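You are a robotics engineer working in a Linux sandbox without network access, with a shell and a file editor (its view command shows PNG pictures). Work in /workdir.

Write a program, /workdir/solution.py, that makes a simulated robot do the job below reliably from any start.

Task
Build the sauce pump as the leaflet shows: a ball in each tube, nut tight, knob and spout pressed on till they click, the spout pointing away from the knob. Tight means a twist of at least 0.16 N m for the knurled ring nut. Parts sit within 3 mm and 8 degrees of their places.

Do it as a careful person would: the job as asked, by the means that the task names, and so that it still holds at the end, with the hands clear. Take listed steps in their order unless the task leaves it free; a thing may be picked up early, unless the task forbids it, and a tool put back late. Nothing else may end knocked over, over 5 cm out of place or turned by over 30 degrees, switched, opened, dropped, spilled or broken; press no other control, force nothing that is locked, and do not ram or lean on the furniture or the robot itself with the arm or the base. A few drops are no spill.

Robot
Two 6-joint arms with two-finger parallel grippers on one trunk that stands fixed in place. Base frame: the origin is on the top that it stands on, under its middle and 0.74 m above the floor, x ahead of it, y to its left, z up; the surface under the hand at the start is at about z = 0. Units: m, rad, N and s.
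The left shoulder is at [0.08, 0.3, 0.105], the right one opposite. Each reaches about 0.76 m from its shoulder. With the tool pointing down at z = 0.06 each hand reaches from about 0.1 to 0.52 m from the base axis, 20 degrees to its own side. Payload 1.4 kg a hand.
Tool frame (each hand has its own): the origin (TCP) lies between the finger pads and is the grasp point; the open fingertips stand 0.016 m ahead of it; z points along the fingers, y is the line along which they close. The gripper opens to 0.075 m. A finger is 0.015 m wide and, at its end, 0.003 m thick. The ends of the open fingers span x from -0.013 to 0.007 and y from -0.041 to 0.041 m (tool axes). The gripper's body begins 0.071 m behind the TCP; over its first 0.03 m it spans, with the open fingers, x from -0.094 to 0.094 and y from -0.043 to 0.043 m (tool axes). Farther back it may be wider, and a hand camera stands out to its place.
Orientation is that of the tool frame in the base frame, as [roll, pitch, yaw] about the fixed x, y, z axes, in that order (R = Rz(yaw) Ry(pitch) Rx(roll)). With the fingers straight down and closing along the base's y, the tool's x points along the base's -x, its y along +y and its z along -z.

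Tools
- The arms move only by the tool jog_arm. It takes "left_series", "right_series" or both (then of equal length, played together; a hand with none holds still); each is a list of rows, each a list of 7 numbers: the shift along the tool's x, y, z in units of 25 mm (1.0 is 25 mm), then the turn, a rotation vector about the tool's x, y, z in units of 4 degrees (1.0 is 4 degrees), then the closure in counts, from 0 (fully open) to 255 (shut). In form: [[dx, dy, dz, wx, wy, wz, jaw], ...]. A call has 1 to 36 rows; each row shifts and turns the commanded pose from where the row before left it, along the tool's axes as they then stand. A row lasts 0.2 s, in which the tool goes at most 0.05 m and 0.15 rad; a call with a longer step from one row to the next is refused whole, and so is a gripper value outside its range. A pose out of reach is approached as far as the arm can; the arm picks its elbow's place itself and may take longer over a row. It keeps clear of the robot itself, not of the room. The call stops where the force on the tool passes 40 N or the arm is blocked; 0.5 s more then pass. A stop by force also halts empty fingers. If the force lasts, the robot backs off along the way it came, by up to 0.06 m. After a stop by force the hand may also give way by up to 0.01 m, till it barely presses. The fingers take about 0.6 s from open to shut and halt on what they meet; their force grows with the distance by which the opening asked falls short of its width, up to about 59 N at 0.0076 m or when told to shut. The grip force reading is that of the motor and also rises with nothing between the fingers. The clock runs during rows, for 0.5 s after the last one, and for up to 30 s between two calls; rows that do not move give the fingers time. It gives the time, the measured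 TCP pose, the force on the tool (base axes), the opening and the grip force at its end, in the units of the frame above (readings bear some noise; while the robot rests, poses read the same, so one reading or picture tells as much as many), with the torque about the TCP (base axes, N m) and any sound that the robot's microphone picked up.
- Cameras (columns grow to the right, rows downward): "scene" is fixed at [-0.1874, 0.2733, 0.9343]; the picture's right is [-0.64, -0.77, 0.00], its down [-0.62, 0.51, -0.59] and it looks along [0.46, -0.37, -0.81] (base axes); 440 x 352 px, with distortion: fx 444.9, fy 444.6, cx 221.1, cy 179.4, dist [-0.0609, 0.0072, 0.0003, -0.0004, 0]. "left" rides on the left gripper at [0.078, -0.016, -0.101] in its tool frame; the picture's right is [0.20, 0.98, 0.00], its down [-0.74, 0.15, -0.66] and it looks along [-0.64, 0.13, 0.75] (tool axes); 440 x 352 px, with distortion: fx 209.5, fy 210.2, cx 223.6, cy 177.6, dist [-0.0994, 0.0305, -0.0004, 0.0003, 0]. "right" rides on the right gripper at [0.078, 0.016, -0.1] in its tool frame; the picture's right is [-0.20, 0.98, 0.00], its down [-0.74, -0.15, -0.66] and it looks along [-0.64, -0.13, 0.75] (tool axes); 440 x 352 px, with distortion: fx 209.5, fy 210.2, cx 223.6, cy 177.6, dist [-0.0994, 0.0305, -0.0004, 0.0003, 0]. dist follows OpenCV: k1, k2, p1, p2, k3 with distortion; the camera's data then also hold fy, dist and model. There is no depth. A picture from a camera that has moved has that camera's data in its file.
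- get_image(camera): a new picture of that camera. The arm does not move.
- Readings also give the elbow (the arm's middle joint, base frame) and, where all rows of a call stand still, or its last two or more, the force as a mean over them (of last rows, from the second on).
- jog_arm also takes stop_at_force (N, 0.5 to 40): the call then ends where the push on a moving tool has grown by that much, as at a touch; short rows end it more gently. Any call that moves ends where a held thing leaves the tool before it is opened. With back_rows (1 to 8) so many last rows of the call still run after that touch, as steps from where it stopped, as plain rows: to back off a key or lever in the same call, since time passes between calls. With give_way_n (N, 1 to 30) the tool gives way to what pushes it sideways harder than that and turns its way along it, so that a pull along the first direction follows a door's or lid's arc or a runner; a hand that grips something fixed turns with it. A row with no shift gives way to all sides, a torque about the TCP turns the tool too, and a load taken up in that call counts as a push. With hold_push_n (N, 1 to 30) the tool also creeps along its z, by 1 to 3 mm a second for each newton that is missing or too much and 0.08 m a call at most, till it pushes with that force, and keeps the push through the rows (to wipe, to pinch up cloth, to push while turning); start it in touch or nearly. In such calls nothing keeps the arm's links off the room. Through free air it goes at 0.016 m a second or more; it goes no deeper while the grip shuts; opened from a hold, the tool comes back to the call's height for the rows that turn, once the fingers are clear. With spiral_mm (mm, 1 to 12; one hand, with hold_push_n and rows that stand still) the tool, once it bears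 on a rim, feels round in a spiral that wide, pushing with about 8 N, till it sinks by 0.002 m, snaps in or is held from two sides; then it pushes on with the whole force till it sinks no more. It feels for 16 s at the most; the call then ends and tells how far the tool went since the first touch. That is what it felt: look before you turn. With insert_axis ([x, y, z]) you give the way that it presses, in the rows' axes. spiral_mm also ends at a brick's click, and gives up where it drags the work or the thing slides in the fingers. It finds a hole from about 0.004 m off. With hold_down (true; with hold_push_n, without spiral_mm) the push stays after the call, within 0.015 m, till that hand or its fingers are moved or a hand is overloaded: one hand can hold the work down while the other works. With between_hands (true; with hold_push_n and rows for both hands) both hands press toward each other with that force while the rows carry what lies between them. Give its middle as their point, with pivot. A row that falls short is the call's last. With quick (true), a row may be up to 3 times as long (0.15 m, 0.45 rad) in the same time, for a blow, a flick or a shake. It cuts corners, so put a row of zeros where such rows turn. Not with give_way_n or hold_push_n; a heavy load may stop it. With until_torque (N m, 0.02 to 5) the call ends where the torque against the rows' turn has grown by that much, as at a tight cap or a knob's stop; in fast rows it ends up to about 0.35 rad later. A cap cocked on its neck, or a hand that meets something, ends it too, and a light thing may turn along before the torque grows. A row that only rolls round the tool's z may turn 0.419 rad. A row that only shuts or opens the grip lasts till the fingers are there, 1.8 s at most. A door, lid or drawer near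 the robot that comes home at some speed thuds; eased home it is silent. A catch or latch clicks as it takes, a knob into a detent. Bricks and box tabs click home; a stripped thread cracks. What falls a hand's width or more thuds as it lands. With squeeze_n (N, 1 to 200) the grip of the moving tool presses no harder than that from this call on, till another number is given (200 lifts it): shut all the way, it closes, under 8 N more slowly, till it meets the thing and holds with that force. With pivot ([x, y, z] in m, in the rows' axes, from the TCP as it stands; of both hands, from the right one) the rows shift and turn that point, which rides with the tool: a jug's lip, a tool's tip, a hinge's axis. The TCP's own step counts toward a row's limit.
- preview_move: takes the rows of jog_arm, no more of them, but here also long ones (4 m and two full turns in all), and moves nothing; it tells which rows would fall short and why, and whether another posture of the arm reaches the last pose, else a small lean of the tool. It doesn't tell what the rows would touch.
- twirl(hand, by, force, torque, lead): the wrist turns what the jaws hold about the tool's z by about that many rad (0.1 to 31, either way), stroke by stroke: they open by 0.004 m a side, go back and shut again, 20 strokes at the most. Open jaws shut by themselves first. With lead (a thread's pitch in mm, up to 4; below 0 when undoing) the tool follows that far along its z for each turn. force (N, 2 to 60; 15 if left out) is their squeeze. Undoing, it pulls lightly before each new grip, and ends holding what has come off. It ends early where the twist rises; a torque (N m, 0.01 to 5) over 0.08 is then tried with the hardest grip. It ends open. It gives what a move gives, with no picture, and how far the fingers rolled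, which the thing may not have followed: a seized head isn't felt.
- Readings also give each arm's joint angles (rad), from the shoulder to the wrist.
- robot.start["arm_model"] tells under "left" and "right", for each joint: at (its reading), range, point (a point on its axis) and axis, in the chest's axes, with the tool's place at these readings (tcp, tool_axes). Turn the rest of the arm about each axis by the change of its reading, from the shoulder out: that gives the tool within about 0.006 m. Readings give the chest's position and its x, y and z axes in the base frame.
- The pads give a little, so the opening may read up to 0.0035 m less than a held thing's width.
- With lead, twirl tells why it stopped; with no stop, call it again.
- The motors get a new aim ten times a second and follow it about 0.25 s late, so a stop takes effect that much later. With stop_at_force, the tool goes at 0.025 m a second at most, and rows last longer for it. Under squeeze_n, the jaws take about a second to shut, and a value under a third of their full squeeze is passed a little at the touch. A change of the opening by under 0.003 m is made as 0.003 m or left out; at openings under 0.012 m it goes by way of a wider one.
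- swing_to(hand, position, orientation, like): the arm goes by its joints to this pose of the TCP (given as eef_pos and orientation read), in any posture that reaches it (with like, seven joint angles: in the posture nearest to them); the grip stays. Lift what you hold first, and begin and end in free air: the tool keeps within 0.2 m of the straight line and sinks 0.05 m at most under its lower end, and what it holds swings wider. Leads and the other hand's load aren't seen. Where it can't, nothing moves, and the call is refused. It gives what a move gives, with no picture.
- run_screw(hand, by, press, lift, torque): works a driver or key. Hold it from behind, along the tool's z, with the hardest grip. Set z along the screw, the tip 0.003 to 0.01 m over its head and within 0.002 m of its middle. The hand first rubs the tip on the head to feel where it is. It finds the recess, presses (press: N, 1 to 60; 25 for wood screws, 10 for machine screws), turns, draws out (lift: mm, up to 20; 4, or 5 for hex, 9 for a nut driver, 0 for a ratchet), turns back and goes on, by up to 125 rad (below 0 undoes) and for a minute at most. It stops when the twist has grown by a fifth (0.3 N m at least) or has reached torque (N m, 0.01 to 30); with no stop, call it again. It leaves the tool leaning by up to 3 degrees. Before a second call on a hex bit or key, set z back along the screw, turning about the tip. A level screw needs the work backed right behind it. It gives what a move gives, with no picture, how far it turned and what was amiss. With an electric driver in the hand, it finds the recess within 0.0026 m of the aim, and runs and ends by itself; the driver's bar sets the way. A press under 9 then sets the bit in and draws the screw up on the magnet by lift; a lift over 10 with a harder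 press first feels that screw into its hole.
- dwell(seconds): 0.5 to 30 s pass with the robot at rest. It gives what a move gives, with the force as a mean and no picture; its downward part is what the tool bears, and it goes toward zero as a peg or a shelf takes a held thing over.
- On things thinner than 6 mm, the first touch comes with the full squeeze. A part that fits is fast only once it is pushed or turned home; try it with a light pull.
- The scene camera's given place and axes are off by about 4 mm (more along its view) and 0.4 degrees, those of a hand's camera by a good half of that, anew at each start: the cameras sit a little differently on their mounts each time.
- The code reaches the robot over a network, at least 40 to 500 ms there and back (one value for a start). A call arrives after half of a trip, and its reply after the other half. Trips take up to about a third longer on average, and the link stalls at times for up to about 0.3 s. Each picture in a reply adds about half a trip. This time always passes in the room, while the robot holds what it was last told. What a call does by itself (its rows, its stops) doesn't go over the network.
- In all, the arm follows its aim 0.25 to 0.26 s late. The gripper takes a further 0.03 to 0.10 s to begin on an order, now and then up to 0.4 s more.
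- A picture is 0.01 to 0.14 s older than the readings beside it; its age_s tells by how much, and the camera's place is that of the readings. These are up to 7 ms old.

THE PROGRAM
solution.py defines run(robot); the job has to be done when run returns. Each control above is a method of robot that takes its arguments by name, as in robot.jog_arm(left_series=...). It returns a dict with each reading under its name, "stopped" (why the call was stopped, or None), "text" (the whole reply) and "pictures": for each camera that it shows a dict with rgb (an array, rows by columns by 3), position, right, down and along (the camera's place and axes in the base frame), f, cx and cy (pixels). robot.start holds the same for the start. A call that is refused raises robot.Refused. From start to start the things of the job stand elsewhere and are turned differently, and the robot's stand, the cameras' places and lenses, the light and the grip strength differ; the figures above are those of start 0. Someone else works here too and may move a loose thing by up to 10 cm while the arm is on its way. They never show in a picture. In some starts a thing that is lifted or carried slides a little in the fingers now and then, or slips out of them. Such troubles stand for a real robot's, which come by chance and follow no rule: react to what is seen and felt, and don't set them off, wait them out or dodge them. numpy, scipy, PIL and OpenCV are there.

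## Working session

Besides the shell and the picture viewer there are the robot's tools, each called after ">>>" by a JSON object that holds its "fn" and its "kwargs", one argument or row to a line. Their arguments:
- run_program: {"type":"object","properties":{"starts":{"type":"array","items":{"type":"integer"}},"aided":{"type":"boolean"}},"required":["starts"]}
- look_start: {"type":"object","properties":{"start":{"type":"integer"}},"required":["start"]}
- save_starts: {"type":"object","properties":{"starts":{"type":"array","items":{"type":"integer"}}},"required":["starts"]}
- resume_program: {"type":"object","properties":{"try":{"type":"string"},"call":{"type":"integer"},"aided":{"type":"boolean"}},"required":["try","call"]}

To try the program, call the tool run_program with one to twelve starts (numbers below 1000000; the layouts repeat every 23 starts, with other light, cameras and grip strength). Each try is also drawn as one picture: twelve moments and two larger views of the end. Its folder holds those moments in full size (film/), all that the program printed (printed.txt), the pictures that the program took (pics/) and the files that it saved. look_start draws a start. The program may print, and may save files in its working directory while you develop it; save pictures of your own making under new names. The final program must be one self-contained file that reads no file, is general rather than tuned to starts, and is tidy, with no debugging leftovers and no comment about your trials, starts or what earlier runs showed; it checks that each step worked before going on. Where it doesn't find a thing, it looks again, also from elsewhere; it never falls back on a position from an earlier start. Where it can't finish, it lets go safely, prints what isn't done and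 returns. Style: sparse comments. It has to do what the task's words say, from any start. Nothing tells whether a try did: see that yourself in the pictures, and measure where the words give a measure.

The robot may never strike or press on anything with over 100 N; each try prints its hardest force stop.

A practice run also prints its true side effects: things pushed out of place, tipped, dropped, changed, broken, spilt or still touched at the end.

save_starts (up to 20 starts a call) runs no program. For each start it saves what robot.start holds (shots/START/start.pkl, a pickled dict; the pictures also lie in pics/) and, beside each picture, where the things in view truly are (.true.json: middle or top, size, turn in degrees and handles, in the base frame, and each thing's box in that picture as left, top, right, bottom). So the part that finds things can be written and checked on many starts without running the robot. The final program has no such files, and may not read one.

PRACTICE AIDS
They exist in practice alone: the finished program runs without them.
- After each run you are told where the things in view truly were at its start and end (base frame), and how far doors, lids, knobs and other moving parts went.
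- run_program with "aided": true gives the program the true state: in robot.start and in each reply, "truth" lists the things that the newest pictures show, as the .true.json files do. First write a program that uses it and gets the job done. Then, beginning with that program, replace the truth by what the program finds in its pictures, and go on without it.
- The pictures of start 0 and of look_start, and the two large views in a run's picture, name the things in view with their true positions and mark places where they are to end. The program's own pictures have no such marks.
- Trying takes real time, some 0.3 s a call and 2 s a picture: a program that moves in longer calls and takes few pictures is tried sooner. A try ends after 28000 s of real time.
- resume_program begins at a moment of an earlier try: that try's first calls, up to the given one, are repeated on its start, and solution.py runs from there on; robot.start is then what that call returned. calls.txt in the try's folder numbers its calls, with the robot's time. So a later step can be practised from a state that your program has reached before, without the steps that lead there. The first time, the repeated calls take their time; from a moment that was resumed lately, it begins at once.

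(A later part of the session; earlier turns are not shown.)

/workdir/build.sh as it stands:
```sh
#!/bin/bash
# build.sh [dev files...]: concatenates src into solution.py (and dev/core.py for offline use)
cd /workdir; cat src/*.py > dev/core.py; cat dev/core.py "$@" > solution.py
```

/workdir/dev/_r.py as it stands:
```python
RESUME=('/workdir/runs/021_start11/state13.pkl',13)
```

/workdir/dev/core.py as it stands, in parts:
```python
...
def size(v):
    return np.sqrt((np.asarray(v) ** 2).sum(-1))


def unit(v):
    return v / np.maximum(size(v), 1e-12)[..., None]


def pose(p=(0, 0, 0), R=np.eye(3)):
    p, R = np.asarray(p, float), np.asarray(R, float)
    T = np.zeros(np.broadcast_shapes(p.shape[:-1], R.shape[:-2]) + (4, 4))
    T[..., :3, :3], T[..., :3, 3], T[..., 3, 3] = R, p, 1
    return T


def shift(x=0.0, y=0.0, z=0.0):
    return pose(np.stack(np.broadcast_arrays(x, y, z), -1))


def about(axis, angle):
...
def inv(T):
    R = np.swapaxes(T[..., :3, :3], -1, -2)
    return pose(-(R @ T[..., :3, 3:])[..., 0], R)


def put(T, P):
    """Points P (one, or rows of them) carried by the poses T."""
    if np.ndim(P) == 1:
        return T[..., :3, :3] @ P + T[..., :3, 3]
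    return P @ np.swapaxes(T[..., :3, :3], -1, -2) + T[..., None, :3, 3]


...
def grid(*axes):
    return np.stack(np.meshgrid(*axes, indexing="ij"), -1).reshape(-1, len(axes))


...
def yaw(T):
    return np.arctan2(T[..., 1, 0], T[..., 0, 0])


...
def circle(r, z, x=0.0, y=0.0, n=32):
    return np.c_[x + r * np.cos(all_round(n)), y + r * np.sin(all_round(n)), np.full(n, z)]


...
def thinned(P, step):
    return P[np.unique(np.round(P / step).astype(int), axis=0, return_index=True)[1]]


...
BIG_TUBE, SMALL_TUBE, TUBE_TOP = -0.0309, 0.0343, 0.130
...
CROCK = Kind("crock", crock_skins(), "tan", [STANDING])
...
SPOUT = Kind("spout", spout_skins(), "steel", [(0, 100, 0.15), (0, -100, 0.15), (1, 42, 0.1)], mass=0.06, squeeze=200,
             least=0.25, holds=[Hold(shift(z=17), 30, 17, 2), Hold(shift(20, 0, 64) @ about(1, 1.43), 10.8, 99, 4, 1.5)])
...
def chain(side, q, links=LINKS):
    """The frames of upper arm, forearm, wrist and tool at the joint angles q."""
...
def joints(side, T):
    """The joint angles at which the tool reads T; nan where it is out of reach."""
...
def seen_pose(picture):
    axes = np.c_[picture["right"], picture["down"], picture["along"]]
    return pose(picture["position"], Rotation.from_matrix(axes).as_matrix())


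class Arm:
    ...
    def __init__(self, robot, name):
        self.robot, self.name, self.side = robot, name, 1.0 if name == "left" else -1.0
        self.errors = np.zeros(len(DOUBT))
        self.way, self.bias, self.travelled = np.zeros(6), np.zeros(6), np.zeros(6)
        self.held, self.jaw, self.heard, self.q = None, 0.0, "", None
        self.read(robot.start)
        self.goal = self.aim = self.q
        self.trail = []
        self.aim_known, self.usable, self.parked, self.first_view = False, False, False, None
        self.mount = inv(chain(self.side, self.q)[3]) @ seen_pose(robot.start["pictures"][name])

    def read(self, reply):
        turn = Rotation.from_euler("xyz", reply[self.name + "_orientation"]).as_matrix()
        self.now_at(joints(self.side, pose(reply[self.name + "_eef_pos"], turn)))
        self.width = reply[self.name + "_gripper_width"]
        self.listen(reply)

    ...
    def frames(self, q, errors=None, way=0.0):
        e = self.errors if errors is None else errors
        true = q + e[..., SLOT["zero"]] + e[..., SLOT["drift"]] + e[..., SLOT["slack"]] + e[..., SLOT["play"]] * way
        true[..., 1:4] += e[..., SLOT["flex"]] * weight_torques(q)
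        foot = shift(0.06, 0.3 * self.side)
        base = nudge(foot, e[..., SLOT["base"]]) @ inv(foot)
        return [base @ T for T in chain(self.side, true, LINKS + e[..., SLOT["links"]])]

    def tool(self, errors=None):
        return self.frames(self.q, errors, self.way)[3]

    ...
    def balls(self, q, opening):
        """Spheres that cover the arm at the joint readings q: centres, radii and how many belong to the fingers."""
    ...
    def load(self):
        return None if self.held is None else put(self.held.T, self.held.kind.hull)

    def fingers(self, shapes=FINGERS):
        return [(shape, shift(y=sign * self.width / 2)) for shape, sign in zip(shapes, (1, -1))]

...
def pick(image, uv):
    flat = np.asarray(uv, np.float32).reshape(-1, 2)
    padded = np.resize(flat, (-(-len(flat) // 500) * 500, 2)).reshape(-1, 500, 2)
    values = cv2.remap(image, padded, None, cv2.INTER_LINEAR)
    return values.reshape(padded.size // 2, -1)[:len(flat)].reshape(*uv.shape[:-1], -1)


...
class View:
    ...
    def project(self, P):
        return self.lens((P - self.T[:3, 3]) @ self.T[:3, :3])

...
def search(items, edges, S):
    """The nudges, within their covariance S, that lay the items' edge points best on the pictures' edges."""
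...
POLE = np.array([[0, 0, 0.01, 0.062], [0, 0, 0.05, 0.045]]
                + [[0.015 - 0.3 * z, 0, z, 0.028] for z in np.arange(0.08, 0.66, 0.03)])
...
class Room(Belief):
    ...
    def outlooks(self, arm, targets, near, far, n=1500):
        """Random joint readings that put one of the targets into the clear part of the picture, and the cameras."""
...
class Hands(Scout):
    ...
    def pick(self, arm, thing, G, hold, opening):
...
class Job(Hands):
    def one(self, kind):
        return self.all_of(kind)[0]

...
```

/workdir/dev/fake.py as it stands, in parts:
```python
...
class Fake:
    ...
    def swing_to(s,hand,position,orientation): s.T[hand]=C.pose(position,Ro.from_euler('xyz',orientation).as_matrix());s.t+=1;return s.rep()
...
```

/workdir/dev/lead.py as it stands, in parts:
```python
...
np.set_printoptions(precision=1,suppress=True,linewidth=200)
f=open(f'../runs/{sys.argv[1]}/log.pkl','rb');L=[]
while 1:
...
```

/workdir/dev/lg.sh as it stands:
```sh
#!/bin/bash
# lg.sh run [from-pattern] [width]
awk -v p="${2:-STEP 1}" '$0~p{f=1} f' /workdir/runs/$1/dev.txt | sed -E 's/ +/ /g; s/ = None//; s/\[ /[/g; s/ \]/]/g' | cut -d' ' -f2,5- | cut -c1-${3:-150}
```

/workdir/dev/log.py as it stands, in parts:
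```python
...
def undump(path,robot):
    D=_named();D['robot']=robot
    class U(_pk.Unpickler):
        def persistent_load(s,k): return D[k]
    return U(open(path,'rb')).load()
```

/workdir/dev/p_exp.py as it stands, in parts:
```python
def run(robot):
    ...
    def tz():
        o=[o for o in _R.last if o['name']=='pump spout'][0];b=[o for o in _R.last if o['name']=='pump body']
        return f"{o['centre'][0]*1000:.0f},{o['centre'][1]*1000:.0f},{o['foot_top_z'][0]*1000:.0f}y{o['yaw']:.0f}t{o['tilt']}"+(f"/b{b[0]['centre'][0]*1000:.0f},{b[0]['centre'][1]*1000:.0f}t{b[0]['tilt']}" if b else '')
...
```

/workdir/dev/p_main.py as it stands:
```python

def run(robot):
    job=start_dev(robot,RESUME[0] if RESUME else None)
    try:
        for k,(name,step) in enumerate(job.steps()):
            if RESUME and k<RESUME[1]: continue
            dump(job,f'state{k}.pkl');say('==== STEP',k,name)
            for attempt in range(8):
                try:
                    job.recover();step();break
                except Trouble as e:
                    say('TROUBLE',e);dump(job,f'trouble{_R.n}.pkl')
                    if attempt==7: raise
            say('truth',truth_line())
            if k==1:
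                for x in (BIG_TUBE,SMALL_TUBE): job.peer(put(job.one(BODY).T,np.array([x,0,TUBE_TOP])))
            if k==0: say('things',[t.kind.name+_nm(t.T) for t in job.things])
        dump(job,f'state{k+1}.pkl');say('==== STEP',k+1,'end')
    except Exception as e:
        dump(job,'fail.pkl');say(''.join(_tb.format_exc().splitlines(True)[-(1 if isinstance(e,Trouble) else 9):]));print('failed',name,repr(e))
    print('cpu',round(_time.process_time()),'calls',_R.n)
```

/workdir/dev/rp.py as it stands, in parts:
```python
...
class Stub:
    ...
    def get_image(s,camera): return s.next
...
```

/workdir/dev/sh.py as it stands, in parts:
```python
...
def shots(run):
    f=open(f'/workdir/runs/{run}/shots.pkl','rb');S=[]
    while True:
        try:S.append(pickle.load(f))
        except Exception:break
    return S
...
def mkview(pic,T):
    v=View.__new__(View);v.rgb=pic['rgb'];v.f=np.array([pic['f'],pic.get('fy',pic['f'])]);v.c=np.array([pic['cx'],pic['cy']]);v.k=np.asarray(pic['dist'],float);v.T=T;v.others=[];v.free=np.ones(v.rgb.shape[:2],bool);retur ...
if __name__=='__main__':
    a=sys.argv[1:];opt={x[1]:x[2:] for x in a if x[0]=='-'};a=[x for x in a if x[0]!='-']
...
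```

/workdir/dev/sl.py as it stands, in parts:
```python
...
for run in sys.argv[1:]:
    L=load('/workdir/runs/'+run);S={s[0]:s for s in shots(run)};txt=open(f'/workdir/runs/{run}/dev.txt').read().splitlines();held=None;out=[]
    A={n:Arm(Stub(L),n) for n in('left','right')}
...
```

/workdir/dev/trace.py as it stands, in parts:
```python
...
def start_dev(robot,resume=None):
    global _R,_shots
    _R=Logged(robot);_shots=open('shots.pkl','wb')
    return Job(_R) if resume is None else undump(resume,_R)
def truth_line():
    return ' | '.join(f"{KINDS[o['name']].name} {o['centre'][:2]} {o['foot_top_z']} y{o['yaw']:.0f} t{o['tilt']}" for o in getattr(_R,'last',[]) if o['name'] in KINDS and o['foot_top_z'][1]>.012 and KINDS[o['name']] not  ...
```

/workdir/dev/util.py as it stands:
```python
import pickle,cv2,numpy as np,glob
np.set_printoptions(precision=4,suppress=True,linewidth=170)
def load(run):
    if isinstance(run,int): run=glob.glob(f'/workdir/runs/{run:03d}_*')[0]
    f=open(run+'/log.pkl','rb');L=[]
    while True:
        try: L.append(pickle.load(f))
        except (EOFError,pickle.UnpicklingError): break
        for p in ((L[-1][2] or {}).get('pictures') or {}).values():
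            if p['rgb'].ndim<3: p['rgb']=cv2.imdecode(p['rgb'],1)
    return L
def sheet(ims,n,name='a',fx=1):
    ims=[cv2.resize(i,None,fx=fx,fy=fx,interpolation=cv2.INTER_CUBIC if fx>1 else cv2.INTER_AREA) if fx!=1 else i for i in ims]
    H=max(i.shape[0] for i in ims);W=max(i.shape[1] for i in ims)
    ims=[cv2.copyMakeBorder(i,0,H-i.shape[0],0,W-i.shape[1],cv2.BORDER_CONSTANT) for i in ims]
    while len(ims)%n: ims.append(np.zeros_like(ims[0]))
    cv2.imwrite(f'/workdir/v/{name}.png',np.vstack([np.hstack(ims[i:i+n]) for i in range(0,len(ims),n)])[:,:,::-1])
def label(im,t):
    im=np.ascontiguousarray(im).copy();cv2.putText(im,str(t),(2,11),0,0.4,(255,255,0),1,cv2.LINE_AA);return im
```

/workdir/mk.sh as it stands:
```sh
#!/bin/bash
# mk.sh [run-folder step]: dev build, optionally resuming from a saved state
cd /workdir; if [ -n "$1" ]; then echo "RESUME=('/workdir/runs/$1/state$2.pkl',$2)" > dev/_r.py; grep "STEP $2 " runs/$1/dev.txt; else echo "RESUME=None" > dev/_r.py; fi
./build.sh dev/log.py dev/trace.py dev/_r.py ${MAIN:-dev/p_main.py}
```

```bash
cd /workdir && dev/py - <<'E'
from rp import *
for k in (4,6,7,8,9,10,11):
    import os
    p=f'/workdir/runs/021_start{k}/state13.pkl'
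    if not os.path.exists(p): p=f'/workdir/runs/021_start{k}/state1.pkl'
    job=undump(p,None);sp=job.one(SPOUT);print(k,sp.T[2].round(3))
print(SPOUT.rests[:,2])
E
dev/lg.sh 021_start5 "STEP 1" 170 | grep -v "height\|best_guess" | head -75
```

```text
4 [-0.014  1.     0.015  0.015]
6 [ 0.024  0.934 -0.355  0.027]
7 [-0.002  0.96  -0.279  0.025]
8 [-0.225  0.967  0.122  0.018]
9 [-0.6    0.005  0.8    0.019]
10 [-0.693  0.001  0.721  0.021]
11 [ 0.011  0.949 -0.315  0.025]
[[ 0.     0.985 -0.174  0.   ]
 [ 0.    -0.985 -0.174  0.   ]
 [-0.669  0.     0.743  0.   ]]
42 ==== STEP 1 body in the crock
44 plan body seat = (right T[-30.9 1.8 117.2]l158y90 . 0.056 seat 0) T[-30.9 1.8 117.2]l158y90
44 > pick right body T[-30.9 1.8 117.2]l158y90 . 0.056
47 look right body = True leaf+84 croc+66 lid+38 plun+39 nut+46 body+39/0.2mm
51 reach T[271.5 -90.7 137.5]l157y-112 0.002 miss [0.9 1.2 -0.9] bias [2. -5. -3. 4. 2. 1.]
52 look right body = True leaf+92 croc+63 lid+38 plun+35 nut+51 body+41/0.5mm
53 reach T[271.4 -90.7 137.5]l157y-112 0.002 miss [-0.2 0.1 -1.4] bias [2. -5. -3. 4. 2. 1.]
54 look right body = True leaf+94 croc+69 lid+38 plun+37 nut+48 body+41/0.1mm
55 reach T[274.6 -82.9 117.1]l157y-112 0.001 miss [-0.2 -0.3 -0.6] bias [2. -5. -3. 4. 2. 1.]
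56 look right body = True leaf+97 croc+50 lid+41 plun+31 nut+60 body+41/0.3mm
57 set_jaw 0 200 w 34.6
59 look right body leaf+87 croc+64 lid+59 nut+49 held T[42.8 30.9 109.9]l157y90
59 plan body seat = (right T[-30.7 2.3 118.]l158y90 . 0.000 seat 0) T[-30.7 2.3 118.]l158y90
59 > lower right seat 0
60 TEXT stopped in row 7 (right hand): the held thing left the tool; the commanded pose is now the measured one []
60 !! lower the right arm stopped in row 7 (right hand): the held thing left the tool; the commanded pose is now the measured one
60 TROUBLE the right arm stopped in row 7 (right hand): the held thing left the tool; the commanded pose is now the measured one
64 look right leaf+95 croc+83 lid+44 plun+48 nut+51
64 > locate body . (. 0.130)
66 look right None boar+57 croc+49 plun+60 nut+50 spri-7
66 > look_over body T[212.6 -83.5 38.3]l96y128
68 look right body leaf+94 croc+38 lid+39 plun+62 spri-6 
68 > look_over body T[217.1 -86. 21.7]l91y126
70 look right body leaf+93 croc+55 lid+44 plun+57 coll+44 spri-8 
70 > look_over spring T[184.9 -198.3 0.]l0y-173
72 look right spring = False croc+53 lid+34 body+49 plun+52 coll+57 spri-0/0.1mm
72 look_over spring T[184.9 -198.3 0.]l0y-173 = False
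72 > locate spring . (. 0.130)
74 look right None leaf+91 boar+59 croc+52 knob+51 lid+48 body+46 plun+50 coll+73 spri-6
76 look right None leaf+83 boar+64 croc+52 knob+47 lid+39 body+60 plun+47 nut+55 coll+71 spou+37
78 look right None leaf+96 boar+52 croc+43 body+42 plun+57 spri-0
80 look right None leaf+94 boar+61 croc+57 knob+58 lid+34 body+37 plun+34 coll+75
82 look right None boar+68 spou+37
84 look right None boar+62 croc+63 knob+55 coll+75 spou+30
84 plan body seat = (right T[-30.9 0.3 72.]l98y90 . 0.056 spare 42) T[-30.9 0.3 72.]l98y90
84 > pick right body T[-30.9 0.3 72.]l98y90 . 0.056
86 look right body = True boar+62 nut+53 coll+68 body+54/0.2mm
90 reach T[176.5 -157.3 39.9]l172y-144 0.002 miss [-2.5 -0.3 -3.6] bias [-7. 31. 21. -34. -23. -6.]
91 look right body = True boar+59 nut+49 coll+49 body+36/0.6mm
94 TEXT stopped in row 9 (right hand): the arm was blocked (hand on something outside); the commanded pose is now the measured one []
94 !! reach the right arm stopped in row 9 (right hand): the arm was blocked (hand on something outside); the commanded pose is now the measured one
94 TROUBLE the right arm stopped in row 9 (right hand): the arm was blocked (hand on something outside); the commanded pose is now the measured one
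96 plan body seat = (right T[34.3 0. 72.]l90y90 . 0.042 spare 2) T[34.3 0. 72.]l90y90
96 > pick right body T[34.3 0. 72.]l90y90 . 0.042
98 look right body = True croc+60 nut+65 body+37/0.8mm
101 reach T[140.7 -102.9 40.2]l179y-144 0.002 miss [1.1 -1. -1.2] bias [1. -4. -4. 3. -1. -2.]
102 look right body = True croc+62 body+34/0.6mm
103 reach T[141. -102.8 18.3]l179y-144 0.001 miss [0.5 0.4 -1.] bias [1. -4. -4. 3. -1. -2.]
104 look right body = True body+45/1.2mm
105 set_jaw 0 200 w 21.1
107 look right body = True croc+60 body+44/1.0mm held T[-73.3 -34.6 -0.6]l90y90
107 plan body seat = (right T[34.3 -1.2 73.5]l90y-118 . 0.000 spare 29) T[34.3 -1.2 73.5]l90y-118
107 > lower right spare 29
109 look right body = True body+43/0.2mm held T[-73.4 -34.5 -0.5]l89y90
111 reach T[129.8 -177.6 45.8]l178y-30 0.002 miss [0.2 1. 0.2] bias [2. -7. -5. -1. 1. 1.]
112 look right body = True body+43/0.2mm held T[-73.5 -34.4 -0.4]l90y90
113 reach T[129.8 -177.6 45.9]l178y-30 0.002 miss [0.5 1.4 1.1] bias [2. -7. -5. -1. 1. 1.]
114 look right body = True body+44/0.1mm held T[-73.5 -34.4 -0.3]l90y90
118 reach T[129.8 -177.6 45.9]l178y-30 0.002 miss [1.8 2.1 -0.1] bias [-2. -14. -3. -1. -2. -2.]
119 look right body = True body+42/0.2mm held T[-73.5 -34.3 -0.1]l90y90
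121 reach T[129.8 -177.6 25.]l178y-30 0.002 miss [-0.6 -0.2 0.6] bias [-7. -14. -2. -7. -1. -9.]
122 look right body = True body+39/0.2mm held T[-73.5 -34.2 0.2]l90y90
122 > sink right spare 29 0 0.003
123 sink right spare 29 0 0.003 = True
123 > sink right spare 29 0 0.006
124 sink right spare 29 0 0.006 = True
124 > release right 0.042
125 set_jaw 0.042 w 42.1
127 look right body = True body+46/2.8mm
127 plan body seat = (right T[-30.9 0. 72.]l90y89 . 0.056 spare 58) T[-30.9 0. 72.]l90y89
127 > pick right body T[-30.9 0. 72.]l90y89 . 0.056
129 look right body = True nut+66 body+48/1.5mm
130 reach T[161. -121.6 40.6]l178y-30 0.002 miss [-0.7 -0.2 -0.1] bias [-2. -3. -0. -2. -0. -2.]
131 look right body = True nut+55 body+46/0.5mm
134 reach T[160.3 -121.5 18.8]l178y-30 0.001 miss [-0.7 -1. -0.4] bias [1. 0. 5. -10. -1. -0.]
```

```bash
cd /workdir && dev/py - <<'E'
from rp import *
L=load('/workdir/runs/021_start5')
for n in (157,159,164):
    f,a,r=L[n];print(n,f,len(a.get('right_series',[])),r['text'][:420].replace('\n',' | '))
    T=pose(r['right_eef_pos'],Rotation.from_euler('xyz',r['right_orientation']).as_matrix());print((T[:3,3]*1000).round(),joints(-1.,T).round(2),T[:3,:3].round(2).tolist())
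job=undump('/workdir/runs/021_start5/trouble157.pkl',None)
arm=job.arms[1];c,r,k=arm.balls(arm.q,arm.width)
d=size(c[:,None]-POLE[:,:3])-r[:,None]-POLE[:,3];i=np.unravel_index(d.argmin(),d.shape);print(d.min(),c[i[0]],i,k,len(c))
job=undump('/workdir/runs/021_start5/trouble94.pkl',None)
arm=job.arms[1];c,r,k=arm.balls(arm.q,arm.width);cr=job.one(CROCK)
d=cKDTree(put(cr.T,CROCK.points)).query(c)[0]-r;print(d.min(),put(inv(arm.tool()),c[d.argmin()]),c[d.argmin()]);print(cr.T[:3,3],[ (o['centre'],o['yaw']) for o in L[91][2]['truth'] if o['name']=='sauce crock'],np.degrees(yaw(cr.T)))
E
dev/lg.sh 021_start5 "STEP 1" 170 | grep -v "height\|best_guess" | sed -n '88,112p'
```

```text
157 jog_arm 11 time: 448.7 | left_eef_pos: [0.2453, 0.3776, 0.2502] | left_orientation: [3.14, 0.45, -2.742] | left_ft_force: [-0.2, -0.1, 0.8] | left_wrist_torque: [0.03, 0.02, -0.02] | left_gripper_width: 0.0751 | left_gripper_force: 0.0 | left_joint angles: [-0.394, -0.377, 0.0, 1.623, 1.445, 1.574, 0.005] | left_elbow: [-0.0112, 0.2699, 0.3511] | right_eef_pos: [0.0374, -0.1498, 0.0422] | right_orientation: [-3.021, -0.559, -0.189] | right_ft_force:
[  37. -150.   42.] [ 2.34  0.06  2.35  1.14  1.98 -0.56] [[0.83, -0.12, 0.54], [-0.16, -0.99, 0.02], [0.53, -0.1, -0.84]]
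159 jog_arm 4 time: 451.1 | left_eef_pos: [0.2453, 0.3776, 0.2502] | left_orientation: [3.14, 0.45, -2.742] | left_ft_force: [0.0, 0.8, 0.6] | left_wrist_torque: [0.0, -0.04, -0.03] | left_gripper_width: 0.0751 | left_gripper_force: 0.1 | left_joint angles: [-0.394, -0.377, 0.0, 1.623, 1.445, 1.574, 0.005] | left_elbow: [-0.0112, 0.2699, 0.3511] | right_eef_pos: [0.0389, -0.1485, 0.0386] | right_orientation: [-3.019, -0.555, -0.181] | right_ft_force: [
[  39. -148.   39.] [ 2.33  0.06  2.37  1.12  1.99 -0.58] [[0.84, -0.12, 0.54], [-0.15, -0.99, 0.03], [0.53, -0.1, -0.84]]
164 jog_arm 11 time: 460.4 | left_eef_pos: [0.2453, 0.3776, 0.2502] | left_orientation: [3.14, 0.45, -2.742] | left_ft_force: [-0.2, -0.4, 0.3] | left_wrist_torque: [0.0, 0.0, -0.01] | left_gripper_width: 0.0751 | left_gripper_force: 0.1 | left_joint angles: [-0.394, -0.377, 0.0, 1.623, 1.445, 1.574, 0.005] | left_elbow: [-0.0112, 0.2699, 0.3511] | right_eef_pos: [0.0307, -0.1525, 0.0495] | right_orientation: [-3.047, -0.576, -0.164] | right_ft_force: [
[  31. -152.   50.] [ 2.37  0.07  2.31  1.2   1.97 -0.55] [[0.83, -0.11, 0.55], [-0.14, -0.99, 0.0], [0.54, -0.08, -0.83]]
0.06093849469509981 [ 0.012 -0.118  0.073] (np.int64(106), np.int64(0)) 112 185
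0.023067279842203095 [-0.087 -0.036 -0.077] [ 0.26  -0.144  0.136]
[ 0.351 -0.189  0.   ] [([0.354, -0.182, 0.055], -60.0)] 120.51188850708563
150 > sink right spare 4 0 0.006
151 sink right spare 4 0 0.006 = True
151 > release right 0.056
152 set_jaw 0.056 w 55.6
154 look right body = True croc+42 plun+55 body+54/3.9mm
154 plan body seat = (right T[-30.9 -1.5 116.6]l128y-91 . 0.056 seat 1) T[-30.9 -1.5 116.6]l128y-91
154 > pick right body T[-30.9 -1.5 116.6]l128y-91 . 0.056
156 look right body = True body+54/2.3mm
157 !! reach the right arm fell short
157 TROUBLE the right arm fell short
159 TROUBLE the right arm fell short
161 plan body seat = (right T[-30.9 -1.2 116.4]l128y-91 . 0.056 seat 1) T[-30.9 -1.2 116.4]l128y-91
161 > pick right body T[-30.9 -1.2 116.4]l128y-91 . 0.056
163 look right body = True body+54/1.1mm
164 !! reach the right arm fell short
164 TROUBLE the right arm fell short
166 TROUBLE the right arm fell short
168 plan body seat = (right T[-30.9 -1.2 116.4]l128y-91 . 0.056 seat 1) T[-30.9 -1.2 116.4]l128y-91
168 > pick right body T[-30.9 -1.2 116.4]l128y-91 . 0.056
170 look right body = True body+56/0.7mm
171 !! reach the right arm fell short
171 TROUBLE the right arm fell short
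173 TROUBLE the right arm fell short
173 <run_path>.Trouble: the right arm fell short
```

```bash
cd /workdir && dev/py - <<'E'
from rp import *
L=load('/workdir/runs/021_start5')
for n in (157,159):
    f,a,r=L[n];print([l for l in r['text'].splitlines() if not l.startswith(('left_','right_','chest','time','truth'))][:5])
for n in (88,90,91,92,93,94):
    f,a,r=L[n]
    if f=='jog_arm':
        T=pose(r['right_eef_pos'],Rotation.from_euler('xyz',r['right_orientation']).as_matrix());print(n,(T[:3,3]*1000).round(),joints(-1.,T).round(2),r['right_ft_force'],r['right_wrist_torque'])
    print([ (o['name'],o['centre'],o['yaw']) for o in r['truth'] if o['name'] in('sauce crock','pump body')])
job=undump('/workdir/runs/021_start5/trouble94.pkl',None)
arm=job.arms[1];print(arm.tool().round(3))
for t in job.things:
    c,r,k=arm.balls(arm.q,arm.width);d=cKDTree(put(t.T,t.kind.points)).query(c)[0]-r
    if d.min()<.04: print(t.kind.name,t.T[:3,3].round(3),d.min().round(4),put(inv(arm.tool()),c[d.argmin()]).round(3))
E
dev/py sh.py 021_start5 86 91 -x1.5 -n2
```

```text
["right hand out of reach, approached as far as the arm can: row 3 (row 3: the arm would meet the robot's body; short by 0.01 m and 0.0 rad)", "right joints allow a turn about the tool's z of: [0.524, 0.0]", 'stops so far: 1']
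["right hand out of reach, approached as far as the arm can: row 1 (row 1: the arm would meet the robot's body; short by 0.011 m and 0.035 rad)", "right joints allow a turn about the tool's z of: [0.349, 0.0]", 'stops so far: 1']
88 [ 172. -136.   49.] [ 0.91 -0.31  2.37  0.85  1.59  0.34] [-5.5, -2.4, 7.4] [0.07, -1.14, -0.07]
[('sauce crock', [0.354, -0.182, 0.055], -60.0), ('pump body', [0.17, -0.119, 0.019], 126.0)]
90 [ 173. -135.   48.] [ 0.92 -0.3   2.37  0.84  1.6   0.35] [-8.3, -3.9, 13.8] [0.2, -1.66, -0.26]
[('sauce crock', [0.354, -0.182, 0.055], -60.0), ('pump body', [0.17, -0.119, 0.019], 126.0)]
[('sauce crock', [0.354, -0.182, 0.055], -60.0), ('pump body', [0.17, -0.119, 0.019], 126.0)]
92 [ 173. -136.   46.] [ 0.92 -0.29  2.38  0.84  1.6   0.34] [-9.6, -3.8, 12.3] [0.09, -2.02, -0.29]
[('sauce crock', [0.354, -0.181, 0.055], -60.0), ('pump body', [0.17, -0.119, 0.019], 126.0)]
93 [ 174. -136.   47.] [ 0.91 -0.3   2.38  0.84  1.59  0.33] [-10.9, -3.5, 13.2] [0.11, -2.03, -0.34]
[('sauce crock', [0.355, -0.181, 0.055], -60.0), ('pump body', [0.17, -0.119, 0.019], 126.0)]
94 [ 175. -136.   48.] [ 0.91 -0.3   2.37  0.84  1.61  0.35] [-0.8, 0.0, 1.2] [-0.06, -0.08, -0.02]
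[('sauce crock', [0.355, -0.181, 0.055], -60.0), ('pump body', [0.17, -0.119, 0.019], 126.0)]
[[-0.806 -0.572  0.154  0.182]
 [-0.567  0.82   0.079 -0.158]
 [-0.172 -0.024 -0.985  0.045]
 [ 0.     0.     0.     1.   ]]
crock [ 0.351 -0.189  0.   ] 0.0231 [-0.087 -0.036 -0.077]
body [ 0.219 -0.088  0.02 ] 0.0082 [0.004 0.029 0.014]
```

View /workdir/v/a.png

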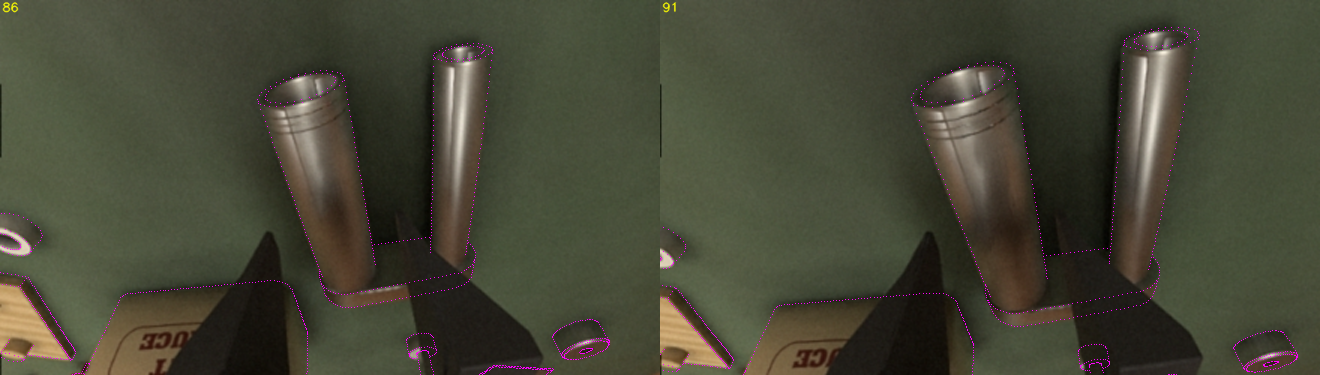

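```bash
cd /workdir && ls runs/021_start5 runs/021_start5/film | head -50; grep -n "^9[0-4]\|^ *9[0-4]" runs/021_start5/calls.txt | head -6 | cut -c1-150; ls /workdir/v
```

```text
runs/021_start5:
calls.txt
dev.txt
fail.pkl
film
film.png
log.pkl
pics
printed.txt
shots.pkl
solution.py
state0.pkl
state1.pkl
trouble157.pkl
trouble159.pkl
trouble164.pkl
trouble166.pkl
trouble171.pkl
trouble173.pkl
trouble60.pkl
trouble94.pkl

runs/021_start5/film:
00_0s.png
01_17s.png
02_54s.png
03_83s.png
04_103s.png
05_154s.png
06_193s.png
07_230s.png
08_271s.png
09_323s.png
10_422s.png
11_475s.png
90:90 267.5 s jog_arm
91:91 267.9 s get_image
92:92 271.0 s jog_arm
93:93 273.7 s jog_arm
94:94 276.9 s jog_arm
a.png
b.png
```

```bash
cd /workdir && dev/py - <<'E'
from rp import *
im=cv2.imread('/workdir/runs/021_start5/film/08_271s.png');print(im.shape)
cv2.imwrite('/workdir/v/a.png',cv2.resize(im,None,fx=900/im.shape[1],fy=900/im.shape[1],interpolation=cv2.INTER_CUBIC))
E
```

```text
(400, 640, 3)
```

View /workdir/v/a.png

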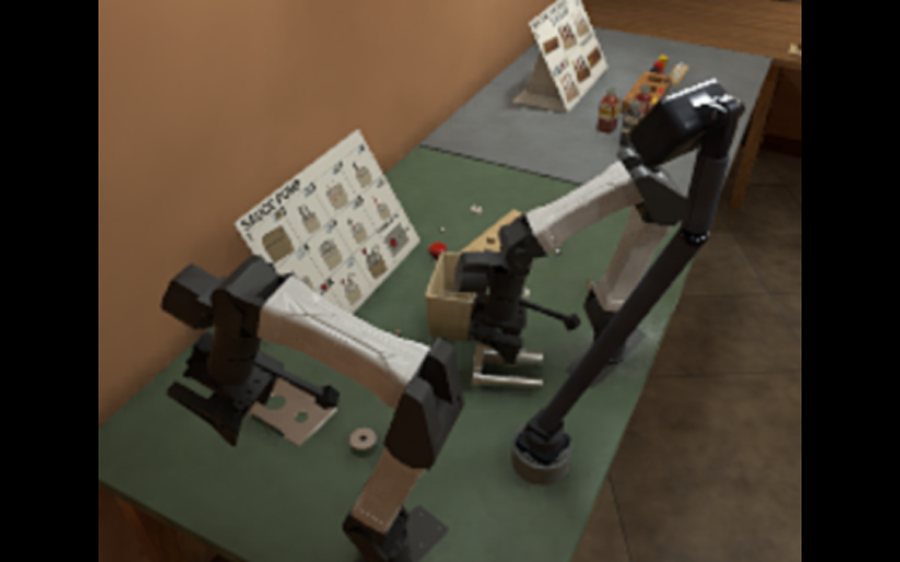

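```bash
cd /workdir && dev/py - <<'E'
from rp import *
job=undump('/workdir/runs/021_start5/trouble94.pkl',None)
arm=job.arms[1];cr=job.one(CROCK)
P=put(inv(arm.tool())@cr.T,CROCK.points[CROCK.points[:,2]>.109])*1000
P=P[(P[:,0]>-125)&(abs(P[:,1])<75)];print(thinned(P,8).round()[:30].tolist())
print(arm.width)
L=load('/workdir/runs/021_start5')
pic=L[0][2]['pictures']['scene'];print(pic.keys())
# arm frames
print([T[:3,3].round(3) for T in arm.frames(arm.q)])
E
```

```text
[[-125.0, -54.0, -43.0], [-120.0, -53.0, -44.0], [-122.0, -54.0, -44.0], [-123.0, -50.0, -44.0], [-123.0, -49.0, -44.0], [-115.0, -53.0, -45.0], [-115.0, -50.0, -46.0], [-108.0, -53.0, -46.0], [-108.0, -49.0, -47.0], [-94.0, -54.0, -48.0], [-100.0, -51.0, -48.0], [-90.0, -75.0, -49.0], [-91.0, -67.0, -49.0], [-91.0, -60.0, -49.0], [-91.0, -52.0, -49.0]]
0.0556
dict_keys(['position', 'right', 'down', 'along', 'f', 'cx', 'cy', 'fy', 'dist', 'model', 'age_s', 'rgb'])
[array([ 0.087, -0.286,  0.102]), array([ 0.036, -0.348,  0.354]), array([ 0.184, -0.155,  0.288]), array([ 0.182, -0.158,  0.045])]
```

```bash
cd /workdir && dev/py - <<'E'
from sh import *
import glob,os
C=[]
for run in sorted(glob.glob('/workdir/runs/00*')+glob.glob('/workdir/runs/010*')):
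    if not os.path.exists(run+'/log.pkl'): continue
    try: L=load(run)
    except Exception as e: continue
    last=L[0][2]
    for n,(f,a,r) in enumerate(L):
        if 'left_eef_pos' in r: last=r
        for cam,p in (r.get('pictures') or {}).items():
            for h in ('left','right'):
                if h==cam: continue
                T=pose(last[h+'_eef_pos'],Rotation.from_euler('xyz',last[h+'_orientation']).as_matrix());Cm=seen_pose(p)
                Q=put(inv(Cm)@T,np.array([-.05,0,-.04]));uv=Q[:2]/Q[2]*p['f']
                if Q[2]>0 and (abs(uv)<[190,140]).all():
                    side=abs(unit(put(inv(T),Cm[:3,3])-[-.05,0,-.04])[1])
                    C.append((side**2*p['f']/Q[2],os.path.basename(run),n,cam,h,round(side,2),round(Q[2],2)))
C.sort(reverse=True)
for c in C[:8]: print(c)
E
```

```text
Traceback (most recent call last):
  File "<stdin>", line 10, in <module>
TypeError: argument of type 'NoneType' is not iterable
```

```bash
cd /workdir && cat > dev/p_grip.py <<'E'

def run(robot):
    job=start_dev(robot);left,right=job.arms
    def go(arm,q):
        T=chain(arm.side,q)[3];arm.read(_R.swing_to(hand=arm.name,position=T[:3,3].tolist(),orientation=Rotation.from_matrix(T[:3,:3]).as_euler('xyz').tolist()))
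    for roll in (1.57,-1.57):
        go(left,joints(1.,shift(.06,.3)@about(2,-.75)@shift(.48,0,.17)@about(1,1.75)@about(2,roll)))
        T=left.tool();target=put(T,np.array([-.04,0,-.04]));up=T[:3,1]*np.sign(T[2,1])
        if roll>0:
            q,cams=job.outlooks(right,target[None],.24,.3,40000)
            i=np.argmax(unit(cams[:,:3,3]-target)@up-(right.frames(q)[3][:,2,3]<.3));go(right,q[i])
        _R.get_image(camera='right');_R.get_image(camera='scene')
E
MAIN=dev/p_grip.py ./mk.sh
```

```text
(no output)
```

>>> {"fn": "run_program", "kwargs": {
  "starts": [1]
}}

```text
start 1: the program ran to its end; ended at 6 s after 7 calls; force stops 0; side effects: none; picture: runs/023_start1/film.png
truly, at the start (base frame, m): sauce crock middle [0.19, -0.102, 0.055], turned 50.0 degrees; pump body middle [0.305, 0.081, 0.065], turned -131.0 degrees; valve ball middle [0.349, -0.37, 0.017], turned 20.0 degrees; pump spring middle [0.224, -0.308, 0.025], turned 148.0 degrees; plunger middle [0.311, -0.005, 0.058], turned -42.0 degrees; pump lid middle [0.276, 0.254, 0.009], turned -22.0 degrees; portion collar middle [0.557, -0.436, 0.007], turned 0.0 degrees; portion collar middle [0.478, -0.4, 0.007], turned -137.0 degrees; knurled ring nut middle [0.101, -0.012, 0.012], turned 134.0 degrees; pump knob middle [0.524, -0.301, 0.016], turned -75.0 degrees; pump spout middle [0.524, -0.566, 0.013], turned -133.0 degrees; parts board middle [0.364, -0.368, 0.014], turned -77.0 degrees
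truly, at the end (base frame, m): sauce crock middle [0.19, -0.102, 0.055], turned 50.0 degrees; pump body middle [0.295, 0.077, 0.065], turned -141.0 degrees; pump spring middle [0.224, -0.308, 0.025], turned 148.0 degrees; plunger middle [0.311, -0.005, 0.058], turned -42.0 degrees; pump lid middle [0.276, 0.254, 0.009], turned -22.0 degrees; portion collar middle [0.557, -0.436, 0.007], turned 0.0 degrees; portion collar middle [0.478, -0.4, 0.007], turned -137.0 degrees; knurled ring nut middle [0.101, -0.012, 0.012], turned 134.0 degrees; pump knob middle [0.524, -0.301, 0.016], turned -75.0 degrees; pump spout middle [0.524, -0.566, 0.013], turned -133.0 degrees; leaflet middle [0.637, -0.093, 0.133], turned -75.0 degrees; parts board middle [0.364, -0.368, 0.014], turned -77.0 degrees
```

```bash
cd /workdir && dev/py - <<'E'
from sh import *
L=load('/workdir/runs/023_start1');ims=[]
job=Job(Stub(L));left=job.arms[0]
for n,(f,a,r) in enumerate(L):
    if r and 'left_eef_pos' in r: left.read(r)
    if f=='get_image' and a['camera']=='right':
        pic=r['pictures']['right'];v=mkview(pic,seen_pose(pic));T=left.tool()
        im=cv2.resize(v.rgb,None,fx=3,fy=3,interpolation=cv2.INTER_CUBIC);im=np.uint8(255*(im/255.)**.55)
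        for sh,M in left.fingers():
            for u in (v.project(put(T@M,sh.P))*3+1).round().astype(int): cv2.circle(im,tuple(u.tolist()),0,(255,0,255),-1)
        for x in (-.094,-.05,0):
            for z in (-.071,-.05):
                for y in (-.045,.045): cv2.circle(im,tuple((v.project(put(T,np.array([[x,y,z]])))[0]*3+1).round().astype(int).tolist()),3,(255,255,0) if y>0 else (0,255,255),-1)
        c=(v.project(put(T,np.array([[-.04,0,-.04]])))[0]*3).astype(int);im=np.pad(im,((300,300),(320,320),(0,0)))[c[1]:c[1]+600,c[0]:c[0]+640]
        ims.append(im)
sheet(ims,2)
E
```

```text
(no output)
```

View /workdir/v/a.png

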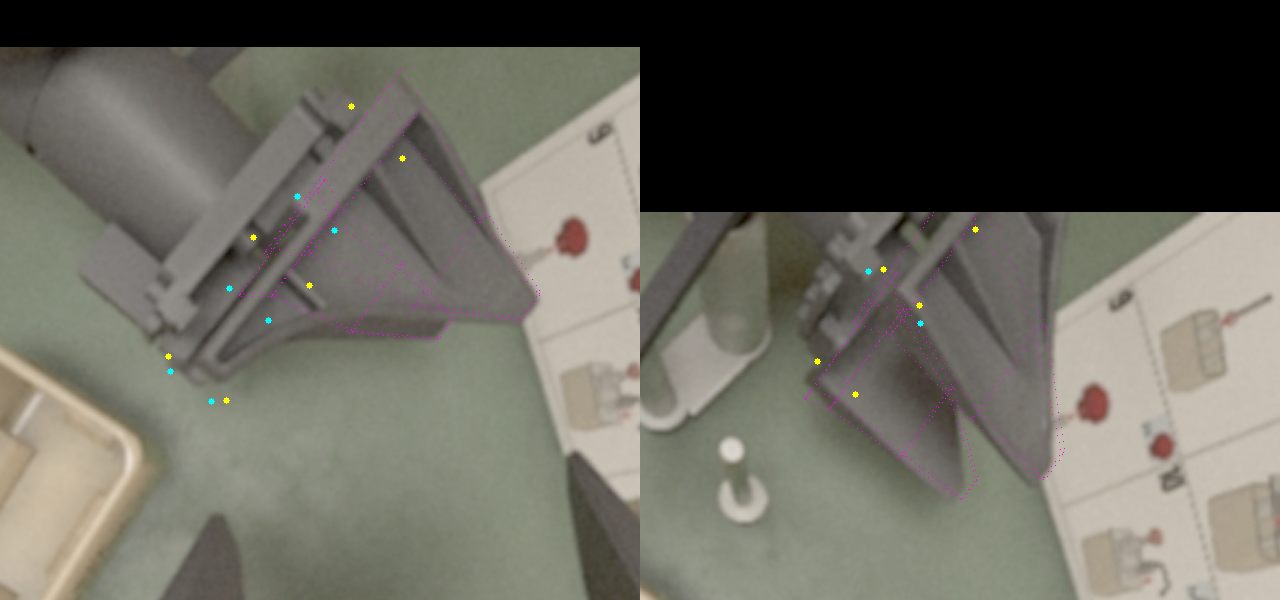

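```bash
cd /workdir && for k in 6 7 11 9; do echo "== $k"; awk '/STEP 4/{f=1} /STEP 5/{f=0} f' runs/021_start$k/dev.txt | grep "held" | sed -E 's/ +/ /g; s/(leaf|croc|boar|lid|knob|nut|coll|plun|body|ball|spou)[+-][0-9]+ //g; s/look (right|left) spring//' | cut -d' ' -f2,5- | cut -c1-110 | head -7; done; echo; awk '/STEP 6/{f=1} /STEP 7/{f=0} f' runs/021_start9/dev.txt | grep "held" | sed -E 's/ +/ /g; s/(leaf|croc|boar|knob|nut|coll|plun|body|ball|spou)[+-][0-9]+ //g; s/look (right|left) lid//' | cut -d' ' -f2,5- | cut -c1-90 | tail -14
```

```text
== 6
130  = True spri+46/0.4mm held T[13.1 -0.3 42.4]l158y76
132  = True spri+30/0.2mm held T[12.9 -0.4 42.4]l158y76
137  = None held T[12.9 -0.4 42.4]l158y76
140  = None held T[14.8 -0.1 54.3]l165y76
142  = None held T[21.3 2.1 49.8]l158y79
155  = None held T[31.4 4.5 40. ]l145y81
157  = None held T[31.4 4.5 40. ]l145y81
== 7
174  = True spri+52/0.6mm held T[12.4 -0. 44.4]l158y90
176  = None held T[12.4 -0. 44.4]l158y90
179  = None held T[12.4 -0. 44.4]l158y90
182  = None held T[12.4 -0. 44.4]l158y90
185  = None held T[12.4 -0. 44.4]l158y90
188  = None held T[12.4 -0. 44.4]l158y90
191  = None held T[12.4 -0. 44.4]l158y90
== 11
170  = True spri+62/0.7mm held T[11.7 0.2 42.6]l158y47
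172  = True spri+27/0.2mm held T[11.6 0.3 42.7]l158y47
174  = None held T[11.6 0.3 42.7]l158y47
176  = None held T[19. 1. 38.]l150y50
178  = False spri-9/0.2mm held T[24.6 1.4 38.1]l147y51
191  = None held T[11.1 0.4 42. ]l161y45
193  = None held T[18.3 1.6 42.4]l154y48
== 9
152  = True spri+43/0.8mm held T[13.2 0. 43.3]l158y16
154  = True spri+36/0.5mm held T[13. -0.1 43.7]l158y16
157  = True spri+28/0.2mm held T[12.9 -0.1 43.9]l159y16
167  = True spri+38/0.5mm held T[12.5 -0.1 44.2]l159y16
179  = True spri+41/0.1mm held T[12.6 -0.2 44.2]l159y16
189  = True spri+39/0.2mm held T[12.8 -0.2 44.1]l159y16
191  = True spri+41/0.0mm held T[12.8 -0.2 44.1]l159y16

327  = True lid+68/0.2mm held T[ -0.7 -49.7 21.2]l170y0
341  = True lid+64/0.2mm held T[ -0.2 -49.8 22. ]l170y-0
343  = True lid+66/0.0mm held T[ -0.2 -49.8 22. ]l170y0
345  = True lid+68/0.0mm held T[ -0.2 -49.8 22. ]l170y0
347  = True lid+67/0.1mm held T[ -0.1 -49.8 22.1]l170y0
370  = True lid+53/6.1mm held T[-3.9 49.6 23.6]l145y-0
373  = True lid+34/0.3mm held T[-3.6 49.5 23.5]l146y0
376  = True lid+37/0.1mm held T[-3.7 49.5 23.5]l147y0
381  = True lid+40/0.1mm held T[-3.8 49.4 23.6]l147y0
383  = True lid+41/0.0mm held T[-3.8 49.4 23.6]l147y0
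388  = True lid+42/0.0mm held T[-3.8 49.4 23.6]l147y0
398  = None held T[-3.8 49.4 23.6]l147y0
403  = True lid+74/0.2mm held T[ 0.7 49.4 31. ]l146y0
406  = True lid+76/0.1mm held T[ 0.7 49.3 31.1]l146y0
```

```bash
cd /workdir && cat > dev/pe.py <<'E'
"""pe.py runs..: crops of the peer pictures"""
from sh import *
import re
def peers(run):
    out=[];step=0;lines=open(f'/workdir/runs/{run}/dev.txt').read().splitlines()
    for k,l in enumerate(lines):
        m=re.search(r'STEP (\d+)',l)
        if m: step=int(m[1])
        if '> peer' in l and k+1<len(lines) and 'look' in lines[k+1]: out.append((step,int(lines[k+1].split()[0])))
    return out
def crop(L,S,n,x,half=.02,px=110):
    pic=list(L[n][2]['pictures'].values())[0];s=[s for s in S if s[0]==n][-1];v=mkview(pic,s[1]);B=dict(s[2])['body']
    g=grid(np.linspace(-half,half,px),np.linspace(-half,half,px),[TUBE_TOP])+[x,0,0]
    im=pick(v.rgb,v.project(put(B,g))).reshape(px,px,3)
    return im,v,B
if __name__=='__main__':
    ims=[]
    for run in sys.argv[1:]:
        L=load('/workdir/runs/'+run);S=shots(run);P=peers(run)[:5]
        row=[label(np.uint8(255*(crop(L,S,n,x,.018 if x<0 else .012,150)[0]/255.)**.6),f'{run[9:]}:{st}') for (st,n),x in zip(P,(BIG_TUBE,SMALL_TUBE,BIG_TUBE,SMALL_TUBE,BIG_TUBE))]
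        ims+=row+[np.zeros((150,150,3),np.uint8)]*(5-len(row))
    sheet(ims,10)
E
dev/py pe.py 021_start4 021_start6 021_start7 021_start8 021_start9 021_start10 021_start11; grep -h "heard" runs/021_start{4,8,10}/dev.txt | cut -c1-80 | head
```

```text
  96  222.7  52.5    TEXT None ['heard: thud']
 120  268.9  54.5    TEXT None ['heard: thud']
 534 1006.7  79.4   TEXT None ['heard: snap']
 106  265.9  63.9    TEXT None ['heard: thud']
 133  322.4  66.6    TEXT None ['heard: thud']
 568 1108.3  88.8   TEXT None ['heard: snap']
 615 1215.3  98.5   TEXT None ['heard: thud, thud']
 136  327.4  59.8    TEXT None ['heard: thud']
 514 1047.2  79.1   TEXT None ['heard: snap']
 606 1266.7  95.0   TEXT None ['heard: snap']
```

View /workdir/v/a.png

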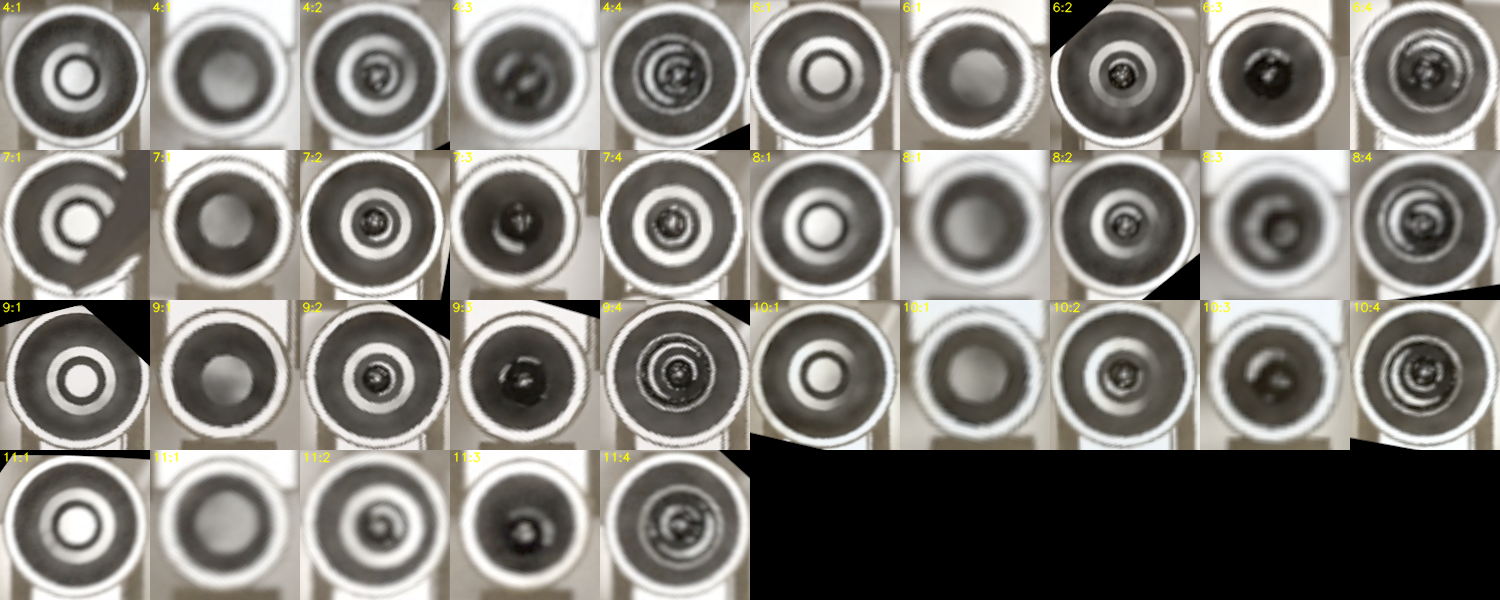

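```bash
cd /workdir && dev/py - <<'E'
from pe import *
for run in ['021_start%d'%k for k in (4,6,7,8,9,10,11)]:
    L=load('/workdir/runs/'+run);S=shots(run);out=[]
    for (st,n),x in zip(peers(run)[:5],(BIG_TUBE,SMALL_TUBE,BIG_TUBE,SMALL_TUBE,BIG_TUBE)):
        _,v,B=crop(L,S,n,x);R=14.8 if x<0 else 7.8
        def b(rs,zs,q=50): return np.percentile(pick(v.rgb,v.project(put(B,np.vstack([circle(r,z,x*1000) for r in rs for z in zs])/1000))).mean(1),q)
        wall=b([R],[90,100,110])
        out.append(f"{b([1,2.5,4],[16])/wall:.2f}"+(f" L{b([10,11.5,13],[32])/wall:.2f} c{b([11,12],[70,80],75)/wall:.2f}" if x<0 else ''))
    print(run,' | '.join(out))
E
```

```text
021_start4 9.30 L5.89 c6.56 | 3.95 | 1.71 L5.08 c5.68 | 0.92 | 1.37 L1.93 c2.57
021_start6 4.70 L2.41 c5.06 | 2.98 | 1.44 L4.40 c5.88 | 0.45 | 0.81 L1.23 c2.30
021_start7 6.69 L2.98 c4.90 | 3.92 | 1.44 L6.47 c7.18 | 0.73 | 1.26 L5.02 c5.86
021_start8 7.24 L3.26 c6.80 | 3.10 | 2.18 L5.04 c6.29 | 0.72 | 1.46 L2.15 c2.77
021_start9 8.49 L6.29 c6.61 | 3.72 | 1.21 L5.81 c6.21 | 0.54 | 0.86 L0.81 c2.41
021_start10 7.07 L3.64 c6.38 | 3.44 | 1.20 L2.50 c6.00 | 0.59 | 1.06 L1.23 c2.53
021_start11 7.17 L4.62 c5.92 | 3.69 | 1.32 L4.10 c5.18 | 1.40 | 1.32 L1.28 c2.28
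```

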